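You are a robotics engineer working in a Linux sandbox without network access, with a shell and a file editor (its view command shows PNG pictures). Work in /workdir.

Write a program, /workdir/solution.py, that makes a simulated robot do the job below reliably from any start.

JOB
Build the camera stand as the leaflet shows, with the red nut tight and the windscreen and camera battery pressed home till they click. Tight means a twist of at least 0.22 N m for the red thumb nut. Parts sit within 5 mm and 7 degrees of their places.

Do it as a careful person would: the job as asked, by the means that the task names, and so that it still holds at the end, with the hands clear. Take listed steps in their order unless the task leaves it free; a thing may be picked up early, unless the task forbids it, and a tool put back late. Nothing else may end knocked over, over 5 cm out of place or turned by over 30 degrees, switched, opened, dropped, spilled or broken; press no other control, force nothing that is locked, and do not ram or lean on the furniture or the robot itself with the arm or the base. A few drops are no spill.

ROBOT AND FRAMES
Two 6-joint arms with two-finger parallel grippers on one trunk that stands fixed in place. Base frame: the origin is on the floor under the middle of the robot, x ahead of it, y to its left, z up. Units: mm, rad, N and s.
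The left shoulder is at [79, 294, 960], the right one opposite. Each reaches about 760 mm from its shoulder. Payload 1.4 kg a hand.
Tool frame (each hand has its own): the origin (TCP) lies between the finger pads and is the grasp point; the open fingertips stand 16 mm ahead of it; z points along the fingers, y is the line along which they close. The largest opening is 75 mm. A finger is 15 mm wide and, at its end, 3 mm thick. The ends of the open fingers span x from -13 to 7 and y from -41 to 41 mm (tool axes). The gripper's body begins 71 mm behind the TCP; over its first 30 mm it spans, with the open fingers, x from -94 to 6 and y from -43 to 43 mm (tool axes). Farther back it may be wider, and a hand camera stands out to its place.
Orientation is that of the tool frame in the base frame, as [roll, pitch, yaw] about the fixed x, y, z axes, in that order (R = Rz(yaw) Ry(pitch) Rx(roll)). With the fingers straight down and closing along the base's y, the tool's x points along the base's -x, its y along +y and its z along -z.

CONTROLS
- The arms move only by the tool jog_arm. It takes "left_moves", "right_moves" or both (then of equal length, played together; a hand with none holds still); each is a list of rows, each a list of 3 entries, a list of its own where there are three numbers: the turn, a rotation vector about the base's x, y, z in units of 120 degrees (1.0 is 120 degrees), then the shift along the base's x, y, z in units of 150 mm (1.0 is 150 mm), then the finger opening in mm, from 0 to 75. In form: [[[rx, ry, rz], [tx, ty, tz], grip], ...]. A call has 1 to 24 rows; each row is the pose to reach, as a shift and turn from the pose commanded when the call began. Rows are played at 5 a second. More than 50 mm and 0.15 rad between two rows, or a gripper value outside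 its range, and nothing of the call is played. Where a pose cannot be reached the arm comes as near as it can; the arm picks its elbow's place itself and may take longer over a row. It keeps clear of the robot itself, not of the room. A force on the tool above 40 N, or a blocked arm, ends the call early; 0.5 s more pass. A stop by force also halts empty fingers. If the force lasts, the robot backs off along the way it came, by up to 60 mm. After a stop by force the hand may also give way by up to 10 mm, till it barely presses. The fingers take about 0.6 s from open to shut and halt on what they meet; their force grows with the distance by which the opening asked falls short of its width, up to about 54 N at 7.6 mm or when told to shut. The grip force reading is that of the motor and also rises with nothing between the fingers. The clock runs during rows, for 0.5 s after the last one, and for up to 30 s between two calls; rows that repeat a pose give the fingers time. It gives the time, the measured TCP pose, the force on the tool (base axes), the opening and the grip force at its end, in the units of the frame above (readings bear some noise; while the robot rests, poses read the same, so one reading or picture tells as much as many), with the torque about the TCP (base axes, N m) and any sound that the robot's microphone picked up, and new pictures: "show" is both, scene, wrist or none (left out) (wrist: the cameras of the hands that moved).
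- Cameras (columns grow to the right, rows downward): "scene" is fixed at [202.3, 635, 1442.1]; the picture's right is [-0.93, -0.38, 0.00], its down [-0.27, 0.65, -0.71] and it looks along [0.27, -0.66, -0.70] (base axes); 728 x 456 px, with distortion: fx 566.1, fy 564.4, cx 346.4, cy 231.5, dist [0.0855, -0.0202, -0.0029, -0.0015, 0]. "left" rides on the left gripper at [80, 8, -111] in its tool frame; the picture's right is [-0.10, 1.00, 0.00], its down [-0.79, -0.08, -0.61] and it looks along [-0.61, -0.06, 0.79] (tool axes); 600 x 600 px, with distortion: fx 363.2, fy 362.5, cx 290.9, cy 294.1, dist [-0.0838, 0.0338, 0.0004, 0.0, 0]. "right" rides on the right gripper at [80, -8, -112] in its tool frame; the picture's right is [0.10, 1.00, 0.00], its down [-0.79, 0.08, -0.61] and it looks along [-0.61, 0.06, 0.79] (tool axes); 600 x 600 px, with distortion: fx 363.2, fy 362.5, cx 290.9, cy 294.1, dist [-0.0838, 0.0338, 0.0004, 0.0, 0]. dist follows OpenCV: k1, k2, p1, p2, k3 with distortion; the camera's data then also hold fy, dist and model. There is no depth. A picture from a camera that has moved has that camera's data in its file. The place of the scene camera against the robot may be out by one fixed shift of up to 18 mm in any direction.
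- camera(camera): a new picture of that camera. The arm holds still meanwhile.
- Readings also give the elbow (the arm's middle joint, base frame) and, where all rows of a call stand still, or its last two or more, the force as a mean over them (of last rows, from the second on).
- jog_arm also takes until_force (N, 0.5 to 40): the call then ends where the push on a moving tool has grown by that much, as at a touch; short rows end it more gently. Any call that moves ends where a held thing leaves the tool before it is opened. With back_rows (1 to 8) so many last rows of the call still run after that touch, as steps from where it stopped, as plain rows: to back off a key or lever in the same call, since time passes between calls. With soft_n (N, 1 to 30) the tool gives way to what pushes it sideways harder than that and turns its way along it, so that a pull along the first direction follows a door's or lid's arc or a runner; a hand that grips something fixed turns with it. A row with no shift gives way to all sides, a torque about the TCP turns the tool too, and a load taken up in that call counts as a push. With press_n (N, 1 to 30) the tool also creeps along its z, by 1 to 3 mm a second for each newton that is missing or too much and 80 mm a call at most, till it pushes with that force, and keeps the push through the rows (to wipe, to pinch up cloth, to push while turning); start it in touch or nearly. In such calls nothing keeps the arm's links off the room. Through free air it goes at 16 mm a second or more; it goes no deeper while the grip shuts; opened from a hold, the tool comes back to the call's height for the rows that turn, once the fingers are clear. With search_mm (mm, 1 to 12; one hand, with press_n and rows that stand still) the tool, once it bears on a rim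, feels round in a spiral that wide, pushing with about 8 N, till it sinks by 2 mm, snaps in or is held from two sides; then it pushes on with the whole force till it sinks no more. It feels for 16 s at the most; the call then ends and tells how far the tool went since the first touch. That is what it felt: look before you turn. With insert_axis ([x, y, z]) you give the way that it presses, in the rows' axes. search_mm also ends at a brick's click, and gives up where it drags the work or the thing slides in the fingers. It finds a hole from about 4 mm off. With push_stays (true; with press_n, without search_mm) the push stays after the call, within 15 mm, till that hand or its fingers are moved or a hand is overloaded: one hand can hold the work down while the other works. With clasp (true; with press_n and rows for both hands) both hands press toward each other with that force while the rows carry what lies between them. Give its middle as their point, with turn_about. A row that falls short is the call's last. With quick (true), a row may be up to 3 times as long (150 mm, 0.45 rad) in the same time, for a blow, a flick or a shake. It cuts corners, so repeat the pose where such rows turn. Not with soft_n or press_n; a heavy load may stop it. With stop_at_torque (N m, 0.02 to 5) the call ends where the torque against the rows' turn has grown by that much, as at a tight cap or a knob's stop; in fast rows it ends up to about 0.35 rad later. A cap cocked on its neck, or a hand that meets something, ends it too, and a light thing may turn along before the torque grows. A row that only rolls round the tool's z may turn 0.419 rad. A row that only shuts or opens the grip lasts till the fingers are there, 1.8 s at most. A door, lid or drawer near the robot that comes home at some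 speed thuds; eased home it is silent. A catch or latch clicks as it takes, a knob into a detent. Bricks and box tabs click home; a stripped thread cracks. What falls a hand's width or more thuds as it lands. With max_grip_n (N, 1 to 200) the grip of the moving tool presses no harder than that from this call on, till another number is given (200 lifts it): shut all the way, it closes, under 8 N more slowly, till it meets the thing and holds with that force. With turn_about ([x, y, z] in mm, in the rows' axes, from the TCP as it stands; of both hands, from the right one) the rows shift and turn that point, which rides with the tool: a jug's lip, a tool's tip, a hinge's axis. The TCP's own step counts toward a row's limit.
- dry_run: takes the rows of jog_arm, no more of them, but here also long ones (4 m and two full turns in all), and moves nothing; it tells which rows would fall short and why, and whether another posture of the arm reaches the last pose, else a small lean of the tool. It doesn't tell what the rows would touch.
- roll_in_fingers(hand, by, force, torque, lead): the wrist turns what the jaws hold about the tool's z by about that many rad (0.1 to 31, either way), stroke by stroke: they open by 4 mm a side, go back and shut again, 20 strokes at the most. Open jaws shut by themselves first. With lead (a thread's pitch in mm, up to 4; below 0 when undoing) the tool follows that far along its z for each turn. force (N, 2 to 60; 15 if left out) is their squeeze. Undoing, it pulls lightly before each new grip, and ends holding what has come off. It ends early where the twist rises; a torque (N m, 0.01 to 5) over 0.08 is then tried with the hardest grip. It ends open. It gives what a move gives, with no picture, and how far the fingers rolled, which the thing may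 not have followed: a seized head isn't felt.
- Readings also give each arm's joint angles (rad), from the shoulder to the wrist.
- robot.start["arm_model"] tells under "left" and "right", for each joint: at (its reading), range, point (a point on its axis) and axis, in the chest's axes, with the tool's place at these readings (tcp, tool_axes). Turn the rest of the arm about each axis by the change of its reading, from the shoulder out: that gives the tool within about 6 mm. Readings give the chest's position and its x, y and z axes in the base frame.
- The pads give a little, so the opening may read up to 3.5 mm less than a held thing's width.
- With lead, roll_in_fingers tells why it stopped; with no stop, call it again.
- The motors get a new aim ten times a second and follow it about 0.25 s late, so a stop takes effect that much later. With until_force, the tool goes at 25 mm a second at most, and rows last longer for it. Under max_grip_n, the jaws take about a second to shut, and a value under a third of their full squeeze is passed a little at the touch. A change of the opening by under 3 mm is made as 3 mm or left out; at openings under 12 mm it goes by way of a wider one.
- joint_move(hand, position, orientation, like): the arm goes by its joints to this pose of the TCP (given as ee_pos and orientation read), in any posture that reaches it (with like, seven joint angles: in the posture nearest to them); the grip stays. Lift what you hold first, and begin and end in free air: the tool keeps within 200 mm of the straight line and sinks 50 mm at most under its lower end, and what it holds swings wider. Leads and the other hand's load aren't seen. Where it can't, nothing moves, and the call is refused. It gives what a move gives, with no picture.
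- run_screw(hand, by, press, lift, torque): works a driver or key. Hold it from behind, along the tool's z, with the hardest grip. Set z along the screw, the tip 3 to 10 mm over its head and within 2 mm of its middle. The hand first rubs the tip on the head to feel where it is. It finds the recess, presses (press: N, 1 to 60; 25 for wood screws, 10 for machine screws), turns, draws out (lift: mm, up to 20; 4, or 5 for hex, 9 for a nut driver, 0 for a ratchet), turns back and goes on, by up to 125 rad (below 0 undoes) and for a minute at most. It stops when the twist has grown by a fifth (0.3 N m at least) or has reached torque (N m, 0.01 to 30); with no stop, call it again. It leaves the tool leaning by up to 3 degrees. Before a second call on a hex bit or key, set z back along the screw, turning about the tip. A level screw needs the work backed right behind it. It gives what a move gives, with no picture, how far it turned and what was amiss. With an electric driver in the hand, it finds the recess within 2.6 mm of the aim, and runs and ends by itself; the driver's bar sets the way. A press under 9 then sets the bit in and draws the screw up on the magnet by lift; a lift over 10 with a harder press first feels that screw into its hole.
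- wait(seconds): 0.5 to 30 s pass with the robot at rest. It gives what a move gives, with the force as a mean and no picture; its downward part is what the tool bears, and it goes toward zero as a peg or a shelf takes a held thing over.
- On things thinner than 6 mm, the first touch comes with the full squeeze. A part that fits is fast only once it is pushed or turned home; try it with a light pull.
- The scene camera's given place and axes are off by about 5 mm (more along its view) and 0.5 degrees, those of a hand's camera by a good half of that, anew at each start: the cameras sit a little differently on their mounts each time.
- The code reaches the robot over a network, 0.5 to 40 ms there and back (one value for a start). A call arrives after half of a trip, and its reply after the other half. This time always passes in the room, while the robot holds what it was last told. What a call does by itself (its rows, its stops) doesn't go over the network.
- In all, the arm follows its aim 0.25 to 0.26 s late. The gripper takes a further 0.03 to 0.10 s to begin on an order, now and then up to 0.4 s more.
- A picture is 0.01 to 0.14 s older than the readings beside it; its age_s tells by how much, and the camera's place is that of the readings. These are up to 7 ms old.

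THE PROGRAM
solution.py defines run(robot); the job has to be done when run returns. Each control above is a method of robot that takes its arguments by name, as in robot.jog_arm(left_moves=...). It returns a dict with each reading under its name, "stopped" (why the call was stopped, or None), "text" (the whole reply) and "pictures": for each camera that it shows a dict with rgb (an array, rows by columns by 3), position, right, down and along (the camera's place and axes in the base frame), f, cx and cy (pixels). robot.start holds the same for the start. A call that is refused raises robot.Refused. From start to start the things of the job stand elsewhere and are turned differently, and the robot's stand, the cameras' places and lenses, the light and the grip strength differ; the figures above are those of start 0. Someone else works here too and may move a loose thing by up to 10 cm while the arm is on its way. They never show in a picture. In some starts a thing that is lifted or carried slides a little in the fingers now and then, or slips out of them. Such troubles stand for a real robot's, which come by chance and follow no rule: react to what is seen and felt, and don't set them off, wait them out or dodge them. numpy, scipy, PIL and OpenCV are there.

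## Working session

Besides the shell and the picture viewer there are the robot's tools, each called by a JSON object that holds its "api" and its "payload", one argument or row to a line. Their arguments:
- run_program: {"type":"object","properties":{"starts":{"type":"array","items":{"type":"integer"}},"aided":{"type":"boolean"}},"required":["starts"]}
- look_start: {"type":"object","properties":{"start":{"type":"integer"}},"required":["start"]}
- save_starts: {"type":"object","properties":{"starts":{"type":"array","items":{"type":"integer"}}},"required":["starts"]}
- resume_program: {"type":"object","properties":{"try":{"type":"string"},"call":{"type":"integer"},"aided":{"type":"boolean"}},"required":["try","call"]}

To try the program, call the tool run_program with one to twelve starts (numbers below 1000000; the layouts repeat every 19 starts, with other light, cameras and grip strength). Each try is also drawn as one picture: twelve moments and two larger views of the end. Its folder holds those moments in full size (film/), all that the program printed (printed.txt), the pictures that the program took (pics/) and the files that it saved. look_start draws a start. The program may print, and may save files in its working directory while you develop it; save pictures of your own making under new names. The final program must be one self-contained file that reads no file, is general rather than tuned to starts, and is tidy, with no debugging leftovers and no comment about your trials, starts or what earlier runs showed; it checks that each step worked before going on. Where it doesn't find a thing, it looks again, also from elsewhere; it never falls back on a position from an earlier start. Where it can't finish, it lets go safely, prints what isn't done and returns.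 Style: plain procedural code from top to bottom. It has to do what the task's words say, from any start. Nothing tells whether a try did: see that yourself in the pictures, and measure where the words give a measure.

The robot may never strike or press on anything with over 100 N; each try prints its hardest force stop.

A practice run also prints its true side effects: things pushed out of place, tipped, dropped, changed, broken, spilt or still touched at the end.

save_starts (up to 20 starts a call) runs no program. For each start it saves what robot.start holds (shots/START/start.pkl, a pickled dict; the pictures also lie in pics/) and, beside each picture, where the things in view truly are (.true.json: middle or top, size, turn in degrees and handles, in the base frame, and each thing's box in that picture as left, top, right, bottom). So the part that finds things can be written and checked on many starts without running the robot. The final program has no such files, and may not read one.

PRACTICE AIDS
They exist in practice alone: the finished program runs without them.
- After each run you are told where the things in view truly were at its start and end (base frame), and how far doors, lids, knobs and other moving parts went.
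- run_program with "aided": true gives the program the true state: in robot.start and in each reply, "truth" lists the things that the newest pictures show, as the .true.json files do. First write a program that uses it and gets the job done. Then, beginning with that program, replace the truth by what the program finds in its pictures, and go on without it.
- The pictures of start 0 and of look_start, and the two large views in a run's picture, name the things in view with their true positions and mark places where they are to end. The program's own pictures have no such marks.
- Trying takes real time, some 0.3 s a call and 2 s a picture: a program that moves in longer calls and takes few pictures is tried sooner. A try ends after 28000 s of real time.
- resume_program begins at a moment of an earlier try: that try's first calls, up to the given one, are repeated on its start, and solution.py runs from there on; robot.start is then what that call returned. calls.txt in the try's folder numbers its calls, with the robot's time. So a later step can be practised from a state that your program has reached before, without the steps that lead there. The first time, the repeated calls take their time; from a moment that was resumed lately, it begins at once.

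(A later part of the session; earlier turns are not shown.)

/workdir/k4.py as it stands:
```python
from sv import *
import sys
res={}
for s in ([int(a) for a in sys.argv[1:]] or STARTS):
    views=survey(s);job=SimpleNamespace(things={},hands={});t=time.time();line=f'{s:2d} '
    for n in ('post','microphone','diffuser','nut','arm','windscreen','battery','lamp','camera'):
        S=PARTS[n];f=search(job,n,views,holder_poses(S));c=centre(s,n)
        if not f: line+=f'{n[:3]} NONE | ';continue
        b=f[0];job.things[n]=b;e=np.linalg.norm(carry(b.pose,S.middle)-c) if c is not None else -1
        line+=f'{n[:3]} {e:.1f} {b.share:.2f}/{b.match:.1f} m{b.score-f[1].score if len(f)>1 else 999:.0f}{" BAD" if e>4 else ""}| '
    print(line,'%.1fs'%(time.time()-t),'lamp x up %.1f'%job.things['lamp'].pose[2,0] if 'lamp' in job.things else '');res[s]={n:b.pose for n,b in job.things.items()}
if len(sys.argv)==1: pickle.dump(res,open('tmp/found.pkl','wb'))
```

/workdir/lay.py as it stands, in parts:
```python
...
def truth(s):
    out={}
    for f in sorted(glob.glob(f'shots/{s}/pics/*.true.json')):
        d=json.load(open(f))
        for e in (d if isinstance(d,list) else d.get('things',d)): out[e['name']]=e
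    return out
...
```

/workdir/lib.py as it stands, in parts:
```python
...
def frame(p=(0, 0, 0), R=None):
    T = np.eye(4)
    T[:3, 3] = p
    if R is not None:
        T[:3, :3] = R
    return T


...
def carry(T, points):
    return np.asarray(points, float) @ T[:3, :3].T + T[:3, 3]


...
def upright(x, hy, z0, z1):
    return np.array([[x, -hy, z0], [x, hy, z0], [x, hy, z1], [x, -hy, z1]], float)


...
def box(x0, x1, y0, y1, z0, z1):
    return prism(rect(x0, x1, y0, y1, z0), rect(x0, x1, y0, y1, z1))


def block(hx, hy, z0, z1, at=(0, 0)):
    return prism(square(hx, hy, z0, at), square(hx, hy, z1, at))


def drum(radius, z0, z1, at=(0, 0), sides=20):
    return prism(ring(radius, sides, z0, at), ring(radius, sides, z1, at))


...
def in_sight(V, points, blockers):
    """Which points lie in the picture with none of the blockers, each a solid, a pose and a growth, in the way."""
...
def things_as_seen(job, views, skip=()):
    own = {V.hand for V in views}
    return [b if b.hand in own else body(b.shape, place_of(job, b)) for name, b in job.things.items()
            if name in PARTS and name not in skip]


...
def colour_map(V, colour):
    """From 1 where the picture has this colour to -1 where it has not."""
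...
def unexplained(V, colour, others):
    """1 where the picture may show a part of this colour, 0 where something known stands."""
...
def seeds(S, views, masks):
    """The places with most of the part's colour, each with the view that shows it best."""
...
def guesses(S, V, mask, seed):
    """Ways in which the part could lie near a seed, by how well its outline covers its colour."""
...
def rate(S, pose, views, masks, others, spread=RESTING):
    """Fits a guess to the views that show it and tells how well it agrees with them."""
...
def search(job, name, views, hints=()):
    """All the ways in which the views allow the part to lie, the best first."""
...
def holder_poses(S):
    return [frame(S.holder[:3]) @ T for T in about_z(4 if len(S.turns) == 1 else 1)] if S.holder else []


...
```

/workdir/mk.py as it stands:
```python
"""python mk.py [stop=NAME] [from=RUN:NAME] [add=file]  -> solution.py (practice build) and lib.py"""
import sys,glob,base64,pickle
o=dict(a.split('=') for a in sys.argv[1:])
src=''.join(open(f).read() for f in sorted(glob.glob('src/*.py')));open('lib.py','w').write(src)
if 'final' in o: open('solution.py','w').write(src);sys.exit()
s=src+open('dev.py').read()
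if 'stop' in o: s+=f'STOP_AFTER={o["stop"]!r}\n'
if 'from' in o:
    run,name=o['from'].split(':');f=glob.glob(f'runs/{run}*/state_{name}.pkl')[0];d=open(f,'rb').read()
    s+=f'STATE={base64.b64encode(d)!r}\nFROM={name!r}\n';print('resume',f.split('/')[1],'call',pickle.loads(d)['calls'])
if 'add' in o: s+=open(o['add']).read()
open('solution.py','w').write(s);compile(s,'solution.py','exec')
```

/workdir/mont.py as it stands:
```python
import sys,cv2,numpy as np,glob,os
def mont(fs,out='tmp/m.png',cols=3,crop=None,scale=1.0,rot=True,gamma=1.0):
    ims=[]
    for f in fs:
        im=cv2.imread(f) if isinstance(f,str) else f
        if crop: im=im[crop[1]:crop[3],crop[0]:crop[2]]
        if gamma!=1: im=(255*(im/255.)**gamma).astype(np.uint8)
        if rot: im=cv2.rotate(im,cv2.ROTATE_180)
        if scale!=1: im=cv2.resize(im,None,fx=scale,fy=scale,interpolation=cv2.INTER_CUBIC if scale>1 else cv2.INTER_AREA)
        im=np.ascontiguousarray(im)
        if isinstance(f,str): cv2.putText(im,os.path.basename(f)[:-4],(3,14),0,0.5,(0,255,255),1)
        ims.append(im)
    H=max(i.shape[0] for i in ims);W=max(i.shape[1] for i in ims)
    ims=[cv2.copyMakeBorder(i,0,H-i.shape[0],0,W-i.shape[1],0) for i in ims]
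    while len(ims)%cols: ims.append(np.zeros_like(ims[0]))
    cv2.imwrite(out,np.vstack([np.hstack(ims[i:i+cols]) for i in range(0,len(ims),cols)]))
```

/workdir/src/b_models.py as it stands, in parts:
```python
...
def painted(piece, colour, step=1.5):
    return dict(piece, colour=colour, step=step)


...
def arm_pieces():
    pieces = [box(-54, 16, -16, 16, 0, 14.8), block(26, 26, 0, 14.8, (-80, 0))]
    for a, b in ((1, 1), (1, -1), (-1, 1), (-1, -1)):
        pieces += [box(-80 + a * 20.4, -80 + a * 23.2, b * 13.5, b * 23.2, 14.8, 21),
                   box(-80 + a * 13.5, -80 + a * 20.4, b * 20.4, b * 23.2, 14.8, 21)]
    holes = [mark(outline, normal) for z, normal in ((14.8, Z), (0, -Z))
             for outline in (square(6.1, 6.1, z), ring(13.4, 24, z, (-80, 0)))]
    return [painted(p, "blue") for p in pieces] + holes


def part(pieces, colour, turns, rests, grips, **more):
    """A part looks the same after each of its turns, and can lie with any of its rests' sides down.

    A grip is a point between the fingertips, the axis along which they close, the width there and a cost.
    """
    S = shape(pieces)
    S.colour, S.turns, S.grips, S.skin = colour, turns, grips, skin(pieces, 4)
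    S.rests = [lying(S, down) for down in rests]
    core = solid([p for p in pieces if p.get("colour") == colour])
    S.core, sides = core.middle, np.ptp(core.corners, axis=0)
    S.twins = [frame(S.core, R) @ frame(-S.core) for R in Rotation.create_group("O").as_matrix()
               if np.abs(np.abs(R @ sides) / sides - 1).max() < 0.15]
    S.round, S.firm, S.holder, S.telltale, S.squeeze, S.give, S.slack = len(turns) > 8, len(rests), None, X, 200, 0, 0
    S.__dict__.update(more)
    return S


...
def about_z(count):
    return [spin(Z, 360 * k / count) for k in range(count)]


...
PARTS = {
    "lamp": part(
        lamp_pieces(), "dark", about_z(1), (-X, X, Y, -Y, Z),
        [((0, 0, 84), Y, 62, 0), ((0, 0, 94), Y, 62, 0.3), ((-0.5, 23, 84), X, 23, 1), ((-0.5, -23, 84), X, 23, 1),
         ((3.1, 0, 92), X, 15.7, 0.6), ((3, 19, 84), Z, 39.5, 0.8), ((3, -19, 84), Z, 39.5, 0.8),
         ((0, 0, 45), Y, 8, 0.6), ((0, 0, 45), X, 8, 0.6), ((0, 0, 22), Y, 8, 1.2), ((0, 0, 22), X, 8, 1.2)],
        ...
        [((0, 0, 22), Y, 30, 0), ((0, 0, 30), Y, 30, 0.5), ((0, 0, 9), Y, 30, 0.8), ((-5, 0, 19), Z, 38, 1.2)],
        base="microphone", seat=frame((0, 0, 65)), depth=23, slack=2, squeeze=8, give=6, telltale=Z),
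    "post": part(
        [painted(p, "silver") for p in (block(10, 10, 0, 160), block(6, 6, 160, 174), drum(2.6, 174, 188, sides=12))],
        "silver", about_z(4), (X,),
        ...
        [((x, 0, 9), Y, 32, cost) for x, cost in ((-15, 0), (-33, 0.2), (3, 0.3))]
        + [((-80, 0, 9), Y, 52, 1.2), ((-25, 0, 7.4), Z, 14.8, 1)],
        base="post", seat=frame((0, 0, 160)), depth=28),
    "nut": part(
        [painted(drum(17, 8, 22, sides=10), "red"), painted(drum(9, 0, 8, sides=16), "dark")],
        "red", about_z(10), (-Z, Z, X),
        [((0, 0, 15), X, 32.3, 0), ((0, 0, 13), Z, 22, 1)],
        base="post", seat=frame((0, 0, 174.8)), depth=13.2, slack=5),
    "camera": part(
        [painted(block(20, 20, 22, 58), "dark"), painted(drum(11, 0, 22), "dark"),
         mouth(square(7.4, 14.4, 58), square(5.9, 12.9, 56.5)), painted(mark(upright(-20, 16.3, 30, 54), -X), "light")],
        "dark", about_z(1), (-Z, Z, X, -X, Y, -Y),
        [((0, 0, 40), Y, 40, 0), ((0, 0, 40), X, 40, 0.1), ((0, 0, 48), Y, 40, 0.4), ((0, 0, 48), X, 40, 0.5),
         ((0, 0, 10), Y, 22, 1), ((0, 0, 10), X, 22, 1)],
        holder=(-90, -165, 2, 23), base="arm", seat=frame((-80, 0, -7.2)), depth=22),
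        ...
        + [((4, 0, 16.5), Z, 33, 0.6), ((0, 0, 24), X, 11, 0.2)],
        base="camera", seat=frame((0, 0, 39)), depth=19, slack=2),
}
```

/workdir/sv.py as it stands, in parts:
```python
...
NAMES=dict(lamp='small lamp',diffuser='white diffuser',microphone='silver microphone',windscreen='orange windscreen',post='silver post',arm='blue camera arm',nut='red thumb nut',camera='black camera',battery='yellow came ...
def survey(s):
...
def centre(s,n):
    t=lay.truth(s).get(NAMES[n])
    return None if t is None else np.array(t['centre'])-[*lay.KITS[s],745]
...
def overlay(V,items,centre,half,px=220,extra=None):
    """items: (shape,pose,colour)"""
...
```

```bash
cd /workdir; cat x2.py; grep -h "sink\|shake\|put_in\|DONE" runs/016*/log.txt runs/021*/log.txt runs/023*/log.txt | cut -c1-190 | head -50; cut -c1-170 runs/025*/log.txt | tail -32
```

```text
def put_in(job, name):
    job.heard = ""
    b, S = job.things[name], PARTS[name]
    hand = job.hands[b.hand]
    park(job, job.hands[OTHER[hand.name]])
    travel(job, hand, raised(seat_of(job, name), S.depth + 20) @ inv(b.pose))
    hands = [hand, watch(job, hand, name)]
    home = line_up(job, hands, name, 0 * X)
    tip = b.pose[:3, 3].copy(); lever = frame(tip)
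    goal = reading_at(hand, home) @ lever
    for k in range(7):
        play(job, hand, [raised(hand.aim, -1), raised(hand.aim, -2), raised(hand.aim, -3), raised(hand.aim, -3)])
        say("down", short(apart(goal, hand.read @ lever)), short(apart(hand.read, hand.aim)), hand.force)
    misfit(job, hands, name, 0)
    base = hand.aim
    for force in range(2, 30, 2):
        error = apart(hand.read @ lever, goal) * [1, 1, 0, 1, 1, 1]
        base = shove(base @ lever, 0.5 * error) @ inv(lever)
        base = raised(base, carry(hand.read, tip)[2] - 2 - carry(base, tip)[2])
        aim = leaning(hand, base, tip, force)
        play(job, hand, steps_to(hand.aim, apart(hand.aim, aim), 3, 0.02) + [aim] * 3, may_stop=True)
        say("push", force, short(apart(goal, hand.read @ lever)), hand.force)
        if force % 6 == 0: misfit(job, hands, name, 0)
        if "snap" in job.heard or "click" in job.heard: break
    play(job, hand, steps_to(hand.aim, apart(hand.aim, hand.read), 4, 0.02))
    misfit(job, hands, name, 0)
    let_go(job, hand)
    observe(job, hands, {name: SETTLING})
[25 47s] put_in lamp p[62.  76.2 91.8] tilt44 az3
[37 68s] sink [18.3  8.4 -1.5] reached 1.0 (0.2 -0.3 1.0|-0.2 0.1 0.8) slack (1.8 0.3 -0.8|0.3 -0.3 0.0) F [-1.5 -1.1  4. ]
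[43 72s] DONE lamp offset 1.6 mm 2.5 deg
[51 89s] put_in diffuser p[ 48.3  76.2 121.6] tilt48 az-1
[66 114s] sink [31.  21.8 12.5] reached 11.6 (-0.7 0.9 11.6|-0.2 -0.9 -0.7) slack (-0.1 0.5 -1.6|-0.0 0.6 0.3) F [-0.2 -0.3  2.3]
[72 118s] DONE diffuser offset 12.0 mm 4.8 deg
[81 136s] put_in microphone p[ 56.6 -76.3  63.1] tilt59 az-0
[91 153s] sink [18.4  8.4 -1.5] reached 0.2 (0.2 -0.4 0.2|0.6 -0.4 -0.0) slack (-0.1 0.2 -1.7|0.1 0.2 -0.1) F [-2.7 -1.1  5.2]
[97 156s] DONE microphone offset 2.2 mm 0.3 deg
[109 182s] put_in windscreen p[ 62.7 -79.8  85.3] tilt56 az90
[128 216s] sink [22.  14.8  7.5] reached 9.6 (0.5 1.1 9.6|0.4 -0.2 0.1) slack (-1.8 -1.6 -2.8|-0.1 -0.0 -0.0) F [-5.2 -0.2  4.1]
[156 265s] DONE windscreen offset 6.6 mm 1.3 deg
[164 282s] put_in post p[ 59.8  -0.2 102.7] tilt71 az0
[174 302s] shake 2 slack (1.1 -2.6 -2.1|-1.0 0.0 -0.3) F [-3.8  1.5  5.1]
[177 310s] shake 2 slack (-0.5 -1.4 -2.0|-0.3 -0.1 -0.4) F [-3.9  3.2  2.2]
[180 318s] shake 2 slack (0.1 -2.3 -3.1|-1.0 0.1 -0.4) F [-1.   1.2  3.2]
[181 324s] sink [28.3 20.8 13.4  5.9 -1.5] reached 1.0 (2.1 1.6 1.0|0.0 -0.8 0.9) slack (-0.1 -3.2 0.4|-0.6 0.6 -0.7) F [ 2.9 -3.8 -0.9]
[187 327s] DONE post offset 0.2 mm 0.3 deg
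[212 376s] put_in arm p[ 36.8  -0.4 185.4] tilt45 az1
[224 396s] shake 2 slack (1.2 0.4 -1.3|-0.0 -0.3 -0.1) F [ 0.5 -0.4  1.5]
[225 402s] sink [20.  12.8  5.7 -1.5] reached 0.4 (0.4 -0.7 0.4|0.4 -0.6 0.3) slack (1.5 -0.0 0.4|-0.0 -0.1 -0.3) F [-2.3 -2.9 -1.2]
[231 405s] DONE arm offset 4.5 mm 4.7 deg
[241 423s] put_in nut p[ 63.8   0.1 201.8] tilt48 az17
[251 443s] sink [5.2] reached 6.9 (0.2 -0.4 6.9|0.3 -0.3 -0.0) slack (1.2 0.3 -1.7|-0.3 -0.0 -0.0) F [ 0.7 -0.5  1.4]
[527 905s] DONE nut offset 3.3 mm 2.2 deg
[240 422s] put_in nut p[ 52.6  -3.9 202.7] tilt51 az18
[250 442s] sink [5.2] reached 6.0 (1.2 1.1 6.0|0.2 -1.0 0.1) slack (-0.0 -1.0 -1.8|-0.3 0.4 0.0) F [5.  3.1 3.5]
[317 703s] DONE nut offset 1.9 mm 0.9 deg
[325 716s] put_in camera p[-25.9   1.9 203.3] tilt46 az-2
[338 741s] sink [14.   6.2 -1.5] reached -0.3 (-0.4 0.2 -0.3|0.2 -0.4 0.4) slack (2.0 0.7 -1.9|0.1 -0.5 -0.5) F [-2.8 -1.6  2.3]
[344 744s] DONE camera offset 0.8 mm 1.0 deg
[353 764s] put_in battery p[-39.2   1.  220.8] tilt89 az-1
[365 788s] shake 2 slack (-0.8 -1.5 -6.8|-0.9 1.3 0.0) F [-0.2 -0.5  4.5]
[366 793s] shake 3.5 slack (-0.5 -1.5 -6.6|-1.2 1.3 -0.2) F [-1.  -0.7  1.4]
[367 798s] sink [15.   7.5] reached 16.1 (0.9 1.0 16.1|2.2 -0.9 1.4) slack (-1.2 -1.5 -7.1|-1.7 1.4 -0.2) F [-2.7 -4.   1.5]
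[390 837s] DONE battery offset 20.8 mm 11.1 deg
[361 783s] home_in 3 (-0.3 0.8 1.1|-0.2 -0.2 0.3)
[363 783s] o108 r kit0.00 (-0.2 0.1 -0.1|0.0 -0.0 0.0) l kit0.90 (0.7 0.9 0.2|-0.0 -0.0 0.1) battery 0.94/124 (-0.2 0.1 0.4|-0.0 -0.1 -0.2) camera 0.91/446 (-0.4 -0.1 -0.
[363 783s] misfit 24 (-0.7 0.6 2.0|0.0 2.2 -0.1) F [0.2 1.3 1.6]
[364 786s] home_in 1 (-0.0 0.1 -1.3|0.6 0.2 -0.3)
[366 786s] o110 r kit0.00 (-0.5 0.0 0.0|-0.0 0.0 0.0) l kit0.90 (0.5 0.8 0.0|-0.0 0.0 0.1) battery 0.96/130 (-0.3 0.0 0.6|-0.0 -0.3 0.1) camera 0.90/441 (0.0 -0.0 0.0|-0.
[366 786s] misfit 24 (0.1 0.2 -1.5|0.3 -0.1 -0.4) F [-0.5 -0.1  3.5]
[367 788s] down (0.0 -0.4 21.6|-0.3 0.1 0.4) (-0.4 -0.5 -0.2|0.4 -0.1 -0.1) [ 0.2 -0.1  2.5]
[368 789s] down (0.0 0.0 18.5|-0.3 0.1 0.4) (-0.4 -0.9 -0.1|0.4 -0.1 -0.0) [ 0.1 -0.8  2.1]
[369 790s] down (-0.1 -0.8 17.2|-0.1 -0.1 0.4) (-0.2 -0.0 -1.7|0.2 0.0 -0.1) [0.6 0.5 2.6]
[370 791s] down (0.2 0.5 13.5|0.0 -0.2 0.4) (-0.4 -1.2 -1.0|0.1 0.2 -0.1) [-2.4 -2.9  2.1]
[371 793s] down (1.0 1.5 13.1|0.4 -0.6 0.3) (-1.1 -2.0 -3.4|-0.3 0.5 -0.0) [-1.4 -0.3  3.2]
[372 794s] down (1.9 0.8 12.6|1.0 -1.1 0.3) (-1.7 -1.1 -5.7|-0.9 1.0 0.1) [-2.7 -1.1  4.9]
[373 795s] down (1.4 1.9 12.5|1.3 -1.3 0.4) (-1.1 -2.0 -8.5|-1.2 1.3 -0.0) [-0.9  0.1  3.6]
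[375 795s] o112 r kit0.00 (0.2 -0.9 0.3|0.0 -0.0 -0.1) l kit0.90 (0.1 0.6 -0.2|0.0 0.0 0.1) battery 0.95/77 (0.6 0.3 -0.2|0.4 -1.0 -0.5) camera 0.86/431 (0.3 0.2 0.0|0.1 
[375 795s] misfit 0 (-0.7 -0.5 -12.9|-1.1 4.4 -0.2) F [-0.9  0.1  3.6]
[376 797s] push 2 (0.2 -0.3 11.6|-0.2 0.1 0.3) [ 0.9  1.3 -1.1]
[377 799s] push 4 (-0.6 0.3 9.8|-0.3 0.4 0.1) [-0.2 -0.5  4.5]
[378 801s] push 6 (-1.1 -1.7 3.7|-1.2 1.1 0.2) [-1.2 -1.1  5.5]
[380 801s] o114 r kit0.00 (-0.6 1.0 0.6|0.1 -0.1 0.1) l kit0.90 (0.3 0.6 -0.1|0.0 0.0 0.0) battery 0.99/67 (-0.3 -0.2 0.4|0.0 0.1 0.2) camera 0.86/373 (-0.2 -0.3 -0.0|-0.
[380 801s] misfit 0 (-1.4 1.6 -5.4|2.0 -0.1 0.8) F [-1.2 -1.1  5.5]
[381 803s] push 8 (0.4 -0.3 0.4|-0.1 -0.2 -0.1) [-3.2 -1.5 10.3]
[382 805s] push 10 (-0.4 -0.3 -2.3|-0.1 -0.2 -0.2) [-2.5 -1.2 12.9]
[383 807s]    > jog_arm right {} F [-2.3, 1.0, 13.6] T [-0.11, -0.21, 0.01] w 24.1 50.6 | ['heard: snap']
[383 807s] push 12 (-0.9 -0.8 -7.1|-0.8 0.5 -0.1) [-1.5  0.4 12.9]
[385 807s] o116 r kit0.00 (0.4 -0.5 1.5|0.2 -0.1 -0.1) l kit0.90 (-0.1 0.3 -0.3|-0.0 -0.0 0.0) battery 0.73/78 (0.3 0.1 -1.2|-0.1 -4.1 0.3) camera 0.81/308 (0.7 0.1 -0.1|
[385 807s] misfit 0 (-1.3 0.1 -2.4|1.5 4.3 2.0) F [-1.5  0.4 12.9]
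[388 810s] o118 r kit0.00 (0.1 -0.1 -0.7|-0.1 0.1 -0.0) l kit0.89 (0.0 0.1 0.2|0.0 -0.0 0.0) battery 0.98/55 (-2.2 -0.1 -0.3|0.5 2.5 -0.9) camera 0.86/336 (-0.2 0.1 1.1|-
[388 810s] misfit 0 (-3.4 -1.0 0.5|0.1 5.9 -1.1) F [-3.1 -3.6  3.2]
[388 810s] let_go F [-3.1 -3.6  3.2] slack (-1.8 -1.0 -5.7|-0.7 1.2 0.1)
[392 814s] o120 r kit0.00 (-0.1 0.2 -0.2|-0.0 0.0 0.1) l kit0.90 (0.0 0.2 0.1|0.0 -0.0 0.0) battery 0.93/96 (-1.0 -0.4 -0.2|-0.4 1.8 -0.6)
[392 814s] DONE battery offset 1.1 mm 4.6 deg
[392 814s] END real 49 s
```

```bash
cd /workdir; python - <<'E'
import re
f='src/b_models.py';s=open(f).read()
s=s.replace('''pieces = [box(-54, 16, -16, 16, 0, 14.8), block(26, 26, 0, 14.8, (-80, 0))]''','''pieces = [box(-54, 16, -16, 16, 0, 14.6), block(26, 26, 0, 14.6, (-80, 0))]''')
s=s.replace('''box(-80 + a * 20.4, -80 + a * 23.2, b * 13.5, b * 23.2, 14.8, 21)''','''box(-80 + a * 20.7, -80 + a * 23.2, b * 13.5, b * 23.2, 14.6, 20.8)''')
s=s.replace('''box(-80 + a * 13.5, -80 + a * 20.4, b * 20.4, b * 23.2, 14.8, 21)''','''box(-80 + a * 13.5, -80 + a * 20.7, b * 20.7, b * 23.2, 14.6, 20.8)''')
s=s.replace('((14.8, Z), (0, -Z))','((14.6, Z), (0, -Z))').replace('((-25, 0, 7.4), Z, 14.8, 1)','((-25, 0, 7.3), Z, 14.6, 1)')
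s=s.replace('(block(10, 10, 0, 160), block(6, 6, 160, 174), drum(2.6, 174, 188, sides=12))','(block(10, 10, 0, 160.3), block(6, 6, 160.3, 173), drum(2.85, 173, 188, sides=12))')
s=s.replace('base="post", seat=frame((0, 0, 160)), depth=28)','base="post", seat=frame((0, 0, 160.3)), depth=28, rim=12.7, play=(7.5, 8))')
s=s.replace('painted(drum(17, 8, 22, sides=10), "red"), painted(drum(9, 0, 8, sides=16), "dark")','painted(drum(16.6, 8, 22), "red"), painted(drum(8.8, 0, 8, sides=16), "dark")')
s=s.replace('"red", about_z(10), (-Z, Z, X),\n        [((0, 0, 15), X, 32.3, 0)','"red", about_z(24), (-Z, Z, X),\n        [((0, 0, 15), X, 33, 0)')
s=s.replace('depth=13.2, slack=5)','depth=13.2, slack=5.5, play=(8.5, 8))')
s=s.replace('painted(drum(11, 0, 22), "dark")','painted(drum(12, 0, 22), "dark")').replace('upright(-20, 16.3, 30, 54)','upright(-20, 16.3, 30.5, 54.2)')
s=s.replace('((0, 0, 10), Y, 22, 1), ((0, 0, 10), X, 22, 1)]','((0, 0, 10), Y, 24, 1), ((0, 0, 10), X, 24, 1)]')
s=s.replace('depth=19, slack=2)','depth=19, push=22, clicks=True)')
s=s.replace('depth=23, slack=2, squeeze=8, give=6, telltale=Z)','depth=23, slack=2, squeeze=8, give=6, telltale=Z, clicks=True)')
s=s.replace('''    S.round, S.firm, S.holder, S.telltale, S.squeeze, S.give, S.slack = len(turns) > 8, len(rests), None, X, 200, 0, 0
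    S.__dict__.update(more)
''','''    vars(S).update(round=len(turns) > 8, firm=len(rests), holder=None, telltale=X, squeeze=200, give=0, slack=0,
                   rim=more["depth"], push=8, clicks=False, play=(3.5, 5.5))
    vars(S).update(more)
''')
open(f,'w').write(s)
E
python mk.py; python k4.py 2>&1 | cut -c1-260
```

```text
 0 pos 0.3 0.90/-0.1 m999| mic -1.0 0.94/0.8 m999| dif 1.0 0.97/0.7 m999| nut 2.1 0.87/0.9 m999| arm 1.3 0.82/0.7 m28| win 1.5 0.88/0.8 m49| bat 2.1 1.00/0.9 m57| lam 1.3 0.89/1.0 m703| cam 1.5 0.81/0.7 m6|  4.4s lamp x up 1.0
 1 pos 0.3 0.82/0.0 m999| mic 1.0 0.96/0.9 m999| dif 0.6 0.92/0.6 m999| nut 1.5 0.96/0.9 m171| arm 1.7 0.87/0.6 m90| win 1.2 0.94/0.7 m29| bat 2.6 0.97/0.9 m999| lam 1.4 0.84/0.9 m126| cam 1.4 0.81/0.9 m81|  4.6s lamp x up 1.0
 2 pos 0.3 0.86/-0.1 m999| mic -1.0 0.96/0.9 m999| dif 0.7 0.91/-0.3 m999| nut 4.0 0.94/0.9 m120 BAD| arm 1.2 0.88/0.6 m133| win 2.8 0.99/0.8 m15| bat 2.1 0.97/0.9 m999| lam 0.8 0.84/0.9 m289| cam 2.8 0.85/0.8 m142|  4.5s lamp x up 1.0
 3 pos 0.5 0.86/-0.3 m999| mic 1.7 0.92/0.6 m999| dif 0.6 0.92/0.3 m999| nut NONE | arm 1.2 0.90/0.7 m156| win 1.3 0.88/0.9 m2| bat 1.4 0.99/0.9 m999| lam 1.0 0.91/0.9 m317| cam 0.9 0.86/0.8 m290|  7.2s lamp x up 1.0
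 4 pos 0.4 0.93/-0.2 m999| mic 1.5 0.93/0.9 m999| dif 0.8 0.89/0.2 m999| nut 4.6 0.97/0.9 m92 BAD| arm 0.8 0.89/0.7 m203| win 1.3 0.99/0.8 m1| bat 1.1 0.94/0.8 m999| lam NONE | cam 2.4 0.90/0.5 m166|  7.2s 
 5 pos 0.8 0.84/-0.2 m999| mic 1.1 0.94/0.8 m999| dif 1.4 0.93/0.4 m999| nut 2.1 0.96/0.9 m110| arm 1.4 0.84/0.7 m81| win 1.2 0.93/0.4 m28| bat 0.9 0.97/0.9 m999| lam 0.8 0.82/0.8 m700| cam 1.0 0.86/0.7 m211|  3.8s lamp x up -0.0
 6 pos 1.3 0.84/0.1 m999| mic 1.3 0.91/0.5 m999| dif 0.1 0.91/0.4 m999| nut 2.6 0.97/1.0 m172| arm 7.3 0.87/0.8 m49 BAD| win 1.3 0.94/0.8 m1| bat 3.1 0.89/1.0 m999| lam 1.2 0.87/0.9 m565| cam 1.6 0.86/0.3 m201|  5.3s lamp x up 1.0
 7 pos 0.5 0.85/-0.1 m999| mic 1.7 0.91/0.8 m999| dif 0.3 0.86/0.6 m999| nut 1.7 0.95/0.9 m100| arm 0.7 0.88/0.7 m155| win 0.7 0.98/0.8 m19| bat 0.8 0.94/0.8 m999| lam 1.5 0.87/0.9 m161| cam NONE |  7.5s lamp x up 1.0
 8 pos 1.1 0.88/-0.0 m999| mic 1.9 0.94/0.8 m999| dif 0.4 0.81/0.0 m999| nut 3.1 0.88/0.9 m130| arm 1.0 0.87/0.7 m86| win 2.1 0.99/0.8 m3| bat 2.3 0.97/0.8 m999| lam NONE | cam 1.7 0.88/0.8 m258|  7.6s 
 9 pos 0.5 0.84/-0.1 m999| mic 1.8 0.90/0.6 m999| dif 1.3 0.84/0.9 m999| nut 2.6 0.95/0.9 m97| arm 0.3 0.84/0.6 m19| win 0.5 0.89/0.7 m12| bat 1.0 0.96/0.9 m999| lam 1.5 0.83/0.9 m295| cam NONE |  9.9s lamp x up 1.0
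11 pos 0.6 0.79/-0.5 m999| mic 1.2 0.92/0.5 m999| dif 0.7 0.80/0.6 m999| nut 2.2 0.92/0.9 m110| arm 1.8 0.88/0.7 m96| win 1.2 0.87/0.8 m8| bat 0.6 0.95/0.8 m999| lam 1.3 0.86/0.9 m255| cam 1.0 0.88/0.7 m19|  3.9s lamp x up 1.0
12 pos 0.2 0.91/0.2 m999| mic 1.1 0.96/0.5 m999| dif 0.8 0.99/1.0 m999| nut 1.6 0.93/0.9 m109| arm 1.3 0.88/0.7 m113| win 1.8 0.88/0.8 m36| bat 2.2 1.00/1.0 m999| lam 0.5 0.92/0.8 m185| cam 3.1 0.94/0.9 m131|  5.6s lamp x up -0.0
13 pos 0.4 0.87/-0.2 m999| mic 1.0 0.94/0.3 m999| dif 0.5 0.92/0.6 m999| nut 3.2 0.82/1.0 m54| arm 0.8 0.84/0.7 m102| win 0.8 0.93/0.8 m46| bat 1.1 0.97/0.9 m999| lam 3.4 0.64/0.9 m999| cam 1.3 0.85/0.5 m172|  6.8s lamp x up 1.0
15 pos 0.4 0.88/-0.1 m999| mic 2.2 0.94/0.9 m999| dif 0.8 0.87/-0.0 m999| nut 2.1 0.87/0.9 m999| arm 0.6 0.88/0.7 m124| win 1.5 0.92/0.8 m14| bat 1.4 1.00/0.9 m999| lam 1.8 0.83/0.9 m196| cam 1.4 0.83/0.8 m49|  3.3s lamp x up 1.0
```

```bash
cd /workdir; cat > k5.py <<'E'
from sv import *
import sys
rows=[]
for a in sys.argv[1:]:
    s,n=a.split(':');s=int(s);views=survey(s);c=centre(s,n);S=PARTS[n];job=SimpleNamespace(things={},hands={})
    for m in ('post','microphone','diffuser','nut','arm','windscreen','battery','lamp','camera'):
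        if m==n: break
        f=search(job,m,views,holder_poses(PARTS[m]))
        if f: job.things[m]=f[0]
    others=things_as_seen(job,[],(n,));masks=[unexplained(V,S.colour,others) for V in views]
    print(a,'true',c,'seeds',[(p[:2].round(),k) for p,k in seeds(S,views,masks)])
    ims=[]
    for k,V in enumerate(views):
        if in_sight(V,c[None],[(V.robot[0].shape,V.tool,0)])[0] and len(ims)<4:
            ims+= [overlay(V,[],c,70,150),overlay(V,[],c,70,150,colour_map(V,S.colour)*masks[k])]
    while len(ims)<4: ims.append(np.zeros((150,150,3),np.uint8))
    rows.append(np.hstack(ims))
if len(rows)%2: rows.append(rows[0]*0)
cv2.imwrite('tmp/m.png',np.vstack([np.hstack(rows[k:k+2]) for k in range(0,len(rows),2)]))
E
python k5.py 3:nut 4:lamp 7:camera 8:lamp 9:camera 6:arm 13:lamp 4:nut | cut -c1-330 | sed 's/array//g'
```

```text
3:nut true [-21. 147.  11.] seeds [(([-20., 145.]), 2)]
4:lamp true [ 122. -110.   12.] seeds [(([ 155., -130.]), 6), (([-145.,   85.]), 0), (([155., -85.]), 6), (([-110., -140.]), 4), (([195., 270.]), 2)]
7:camera true [-130.  -37.   29.] seeds [(([-135.,  -40.]), 4), (([180., 390.]), 3), (([180., 320.]), 3), (([180., 275.]), 2), (([215., 210.]), 6)]
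8:lamp true [196. -79.  28.] seeds [(([ -30., -185.]), 6), (([180., 335.]), 3), (([180., 290.]), 1), (([195., 245.]), 6), (([180., -50.]), 6)]
9:camera true [-140. -157.   29.] seeds [(([-135., -160.]), 3), (([180., 225.]), 3), (([180., 325.]), 2), (([180., 270.]), 6), (([180., 455.]), 2)]
6:arm true [-39. 329.   9.] seeds [(([-40., 335.]), 2), (([-35., 280.]), 1), (([-35., 380.]), 2), (([180., 165.]), 2), (([175.,  75.]), 4)]
13:lamp true [  69. -156.   11.] seeds [(([  55., -130.]), 4), (([-135.,   45.]), 1), (([ 100., -110.]), 4), (([180., 375.]), 2), (([195., 435.]), 2)]
4:nut true [-150.  174.   11.] seeds [(([-150.,  175.]), 1)]
```

View /workdir/tmp/m.png

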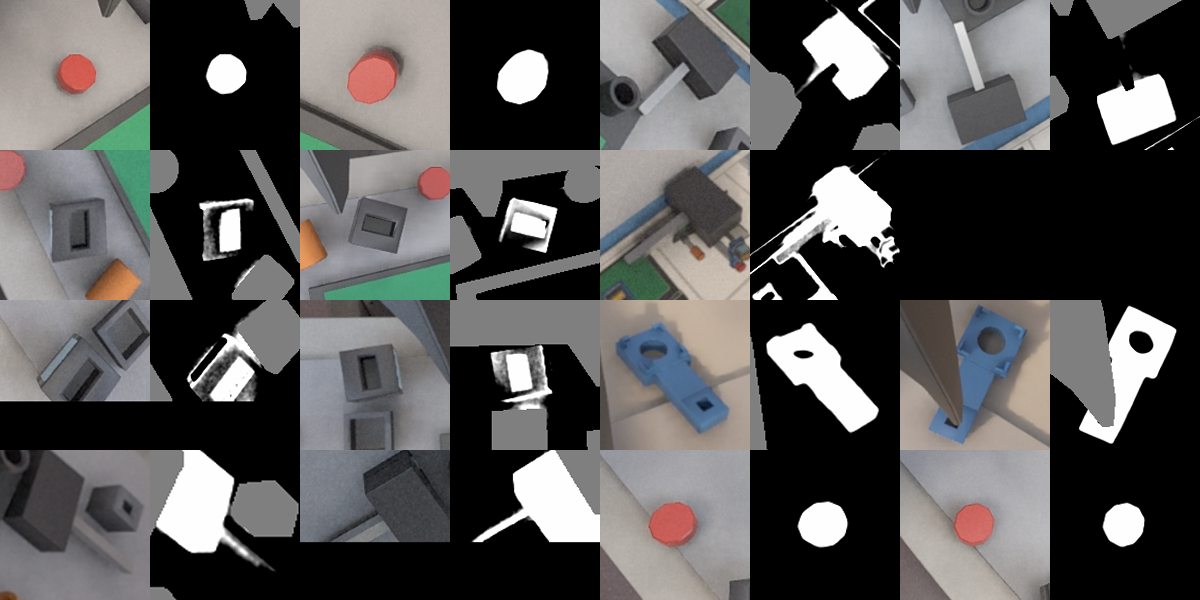

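```bash
cd /workdir; cat > k6.py <<'E'
from sv import *
import sys
ims=[]
for a in sys.argv[1:]:
    s,n=a.split(':');s=int(s);views=survey(s);c=centre(s,n);S=PARTS[n];job=SimpleNamespace(things={},hands={})
    for m in ('post','microphone','diffuser','nut','arm','windscreen','battery','lamp','camera'):
        if m==n: break
        f=search(job,m,views,holder_poses(PARTS[m]))
        if f: job.things[m]=f[0]
    others=things_as_seen(job,[],(n,));masks=[unexplained(V,S.colour,others) for V in views]
    t=lay.truth(s)[NAMES[n]];print(a,c,t.get('yaw'),t.get('tilt'))
    for seed,k in seeds(S,views,masks):
        if np.linalg.norm((seed-c)[:2])>60: continue
        gs=guesses(S,views[k],masks[k],seed);bs=[rate(S,p,views,masks,others) for p in gs]
        for p,b in zip(gs,bs): print('   ',k,(carry(p,S.middle)-c).round(),'up',p[2,:3].round(1),'->',(carry(b.pose,S.middle)-c).round(1),'%.2f %.2f %d %.0f'%(b.share,b.match,b.seen,b.score))
        b=max(bs,key=lambda b:b.score)
        ims+=[overlay(V,[(S,b.pose,(255,0,255))],c,70,200) for V in views if in_sight(V,c[None],[(V.robot[0].shape,V.tool,0)])[0]][:3]
while len(ims)%6: ims.append(ims[0]*0)
cv2.imwrite('tmp/m.png',np.vstack([np.hstack(ims[k:k+6]) for k in range(0,len(ims),6)]))
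E
python k6.py 3:nut 4:lamp 8:lamp 6:arm 4:nut| cut -c1-200
```

```text
3:nut [-21. 147.  11.] 136.0 0
    2 [-1. -2.  0.] up [-0.  0. -1.] -> [-0.3 -1.4  3.5] 0.41 0.78 651 291
    2 [-0. -4.  5.] up [-1.  0.  0.] -> [ 0.4 -5.1  3.6] 0.43 0.88 519 285
    2 [ 1. -3.  5.] up [-1.  0.  0.] -> [ 1.7 -3.5  3.1] 0.49 0.92 536 320
    2 [-1. -3.  5.] up [-1.  0.  0.] -> [-1.2 -4.3  2.9] 0.51 0.89 567 337
    2 [ 1. -1.  5.] up [-1.  0.  0.] -> [ 2.7 -2.7  2.3] 0.41 0.94 529 261
4:lamp [ 122. -110.   12.] 79.0 90
    6 [ 63. -11.  -1.] up [-1.  0.  0.] -> [ 65.2 -12.3   3.7] 0.36 -0.23 1532 -488
    6 [30. -5. 40.] up [-0.  0. -1.] -> [32.5 -5.1 38.7] 0.31 0.78 845 288
    6 [ 8.  8. -1.] up [-1.  0.  0.] -> [ 6.1  5.2 -1.9] 0.30 -0.35 1162 -553
    6 [60.  0. -1.] up [-1.  0.  0.] -> [63.6  1.9  6.7] 0.29 -0.26 1598 -629
    6 [28. -6. 40.] up [-0.  0. -1.] -> [29.6 -5.6 38.8] 0.22 0.81 793 239
    6 [ 63. -12.  -1.] up [-1.  0.  0.] -> [ 65.3 -13.2   4.4] 0.34 -0.25 1555 -537
    6 [29. -6. 40.] up [-0.  0. -1.] -> [32.5 -5.1 38.7] 0.31 0.78 831 296
    6 [ 8.  8. -1.] up [-1.  0.  0.] -> [ 7.1  5.9 -3.2] 0.29 -0.35 1150 -555
    6 [  5. -12.  -1.] up [-1.  0.  0.] -> [ 1.7 -7.2 -1.5] 0.26 -0.34 1306 -627
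    6 [29. -5. 40.] up [-0.  0. -1.] -> [31.  -3.9 39. ] 0.28 0.79 846 272
8:lamp [196. -79.  28.] -180.0 90
    6 [-30.  38.  -2.] up [ 0. -1.  0.] -> [-32.3  39.2  -0.9] 0.26 0.98 366 115
    6 [16. -1. -2.] up [0. 1. 0.] -> [15.1  1.8 -1.5] 0.39 0.95 337 168
    6 [25.  6. -2.] up [ 0. -1.  0.] -> [21.3  8.6 -3.4] 0.30 0.06 613 -137
    6 [31. 29. -2.] up [ 0. -1.  0.] -> [29.6 31.3 -2.2] 0.40 0.43 579 25
    6 [ 30.  12. -22.] up [1. 0. 0.] -> [ 28.1  13.1 -19.6] 0.42 0.99 386 214
6:arm [-39. 329.   9.] -172.0 3
    2 [ 1.  1. -4.] up [0. 0. 1.] -> [-0.   0.8 -2. ] 0.76 0.76 2082 1657
    1 [ 0. -4. -4.] up [0. 0. 1.] -> [ 0.1  0.2 -2.9] 0.63 0.70 1984 1318
    1 [-15. -11.  18.] up [ 0.1  1.  -0. ] -> [-16.  -13.1  19.3] 0.31 0.55 1718 161
    1 [-19.  -9.  18.] up [ 0.1 -1.  -0. ] -> [-18.5  -7.5  13.8] 0.28 0.46 1541 101
    2 [-0.  2. -4.] up [-0.  0. -1.] -> [-0.1  0.4 -7.4] 0.87 0.78 1500 1710
4:nut [-150.  174.   11.] -122.0 0
    1 [0. 2. 0.] up [-0.  0. -1.] -> [0.2 2.3 1.5] 0.62 0.79 428 292
    1 [-4. -2.  5.] up [-1.  0.  0.] -> [-2.9 -1.4  3.7] 0.42 0.96 386 170
    1 [-3. -2.  5.] up [-1.  0.  0.] -> [-2.1 -2.1  2.8] 0.45 0.96 390 182
    1 [-5. -1.  5.] up [-1.  0.  0.] -> [-4.8 -0.6  3.8] 0.42 0.97 359 119
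    1 [-2. -3.  5.] up [-1.  0.  0.] -> [-1.3 -2.9  3.3] 0.44 0.94 390 171
```

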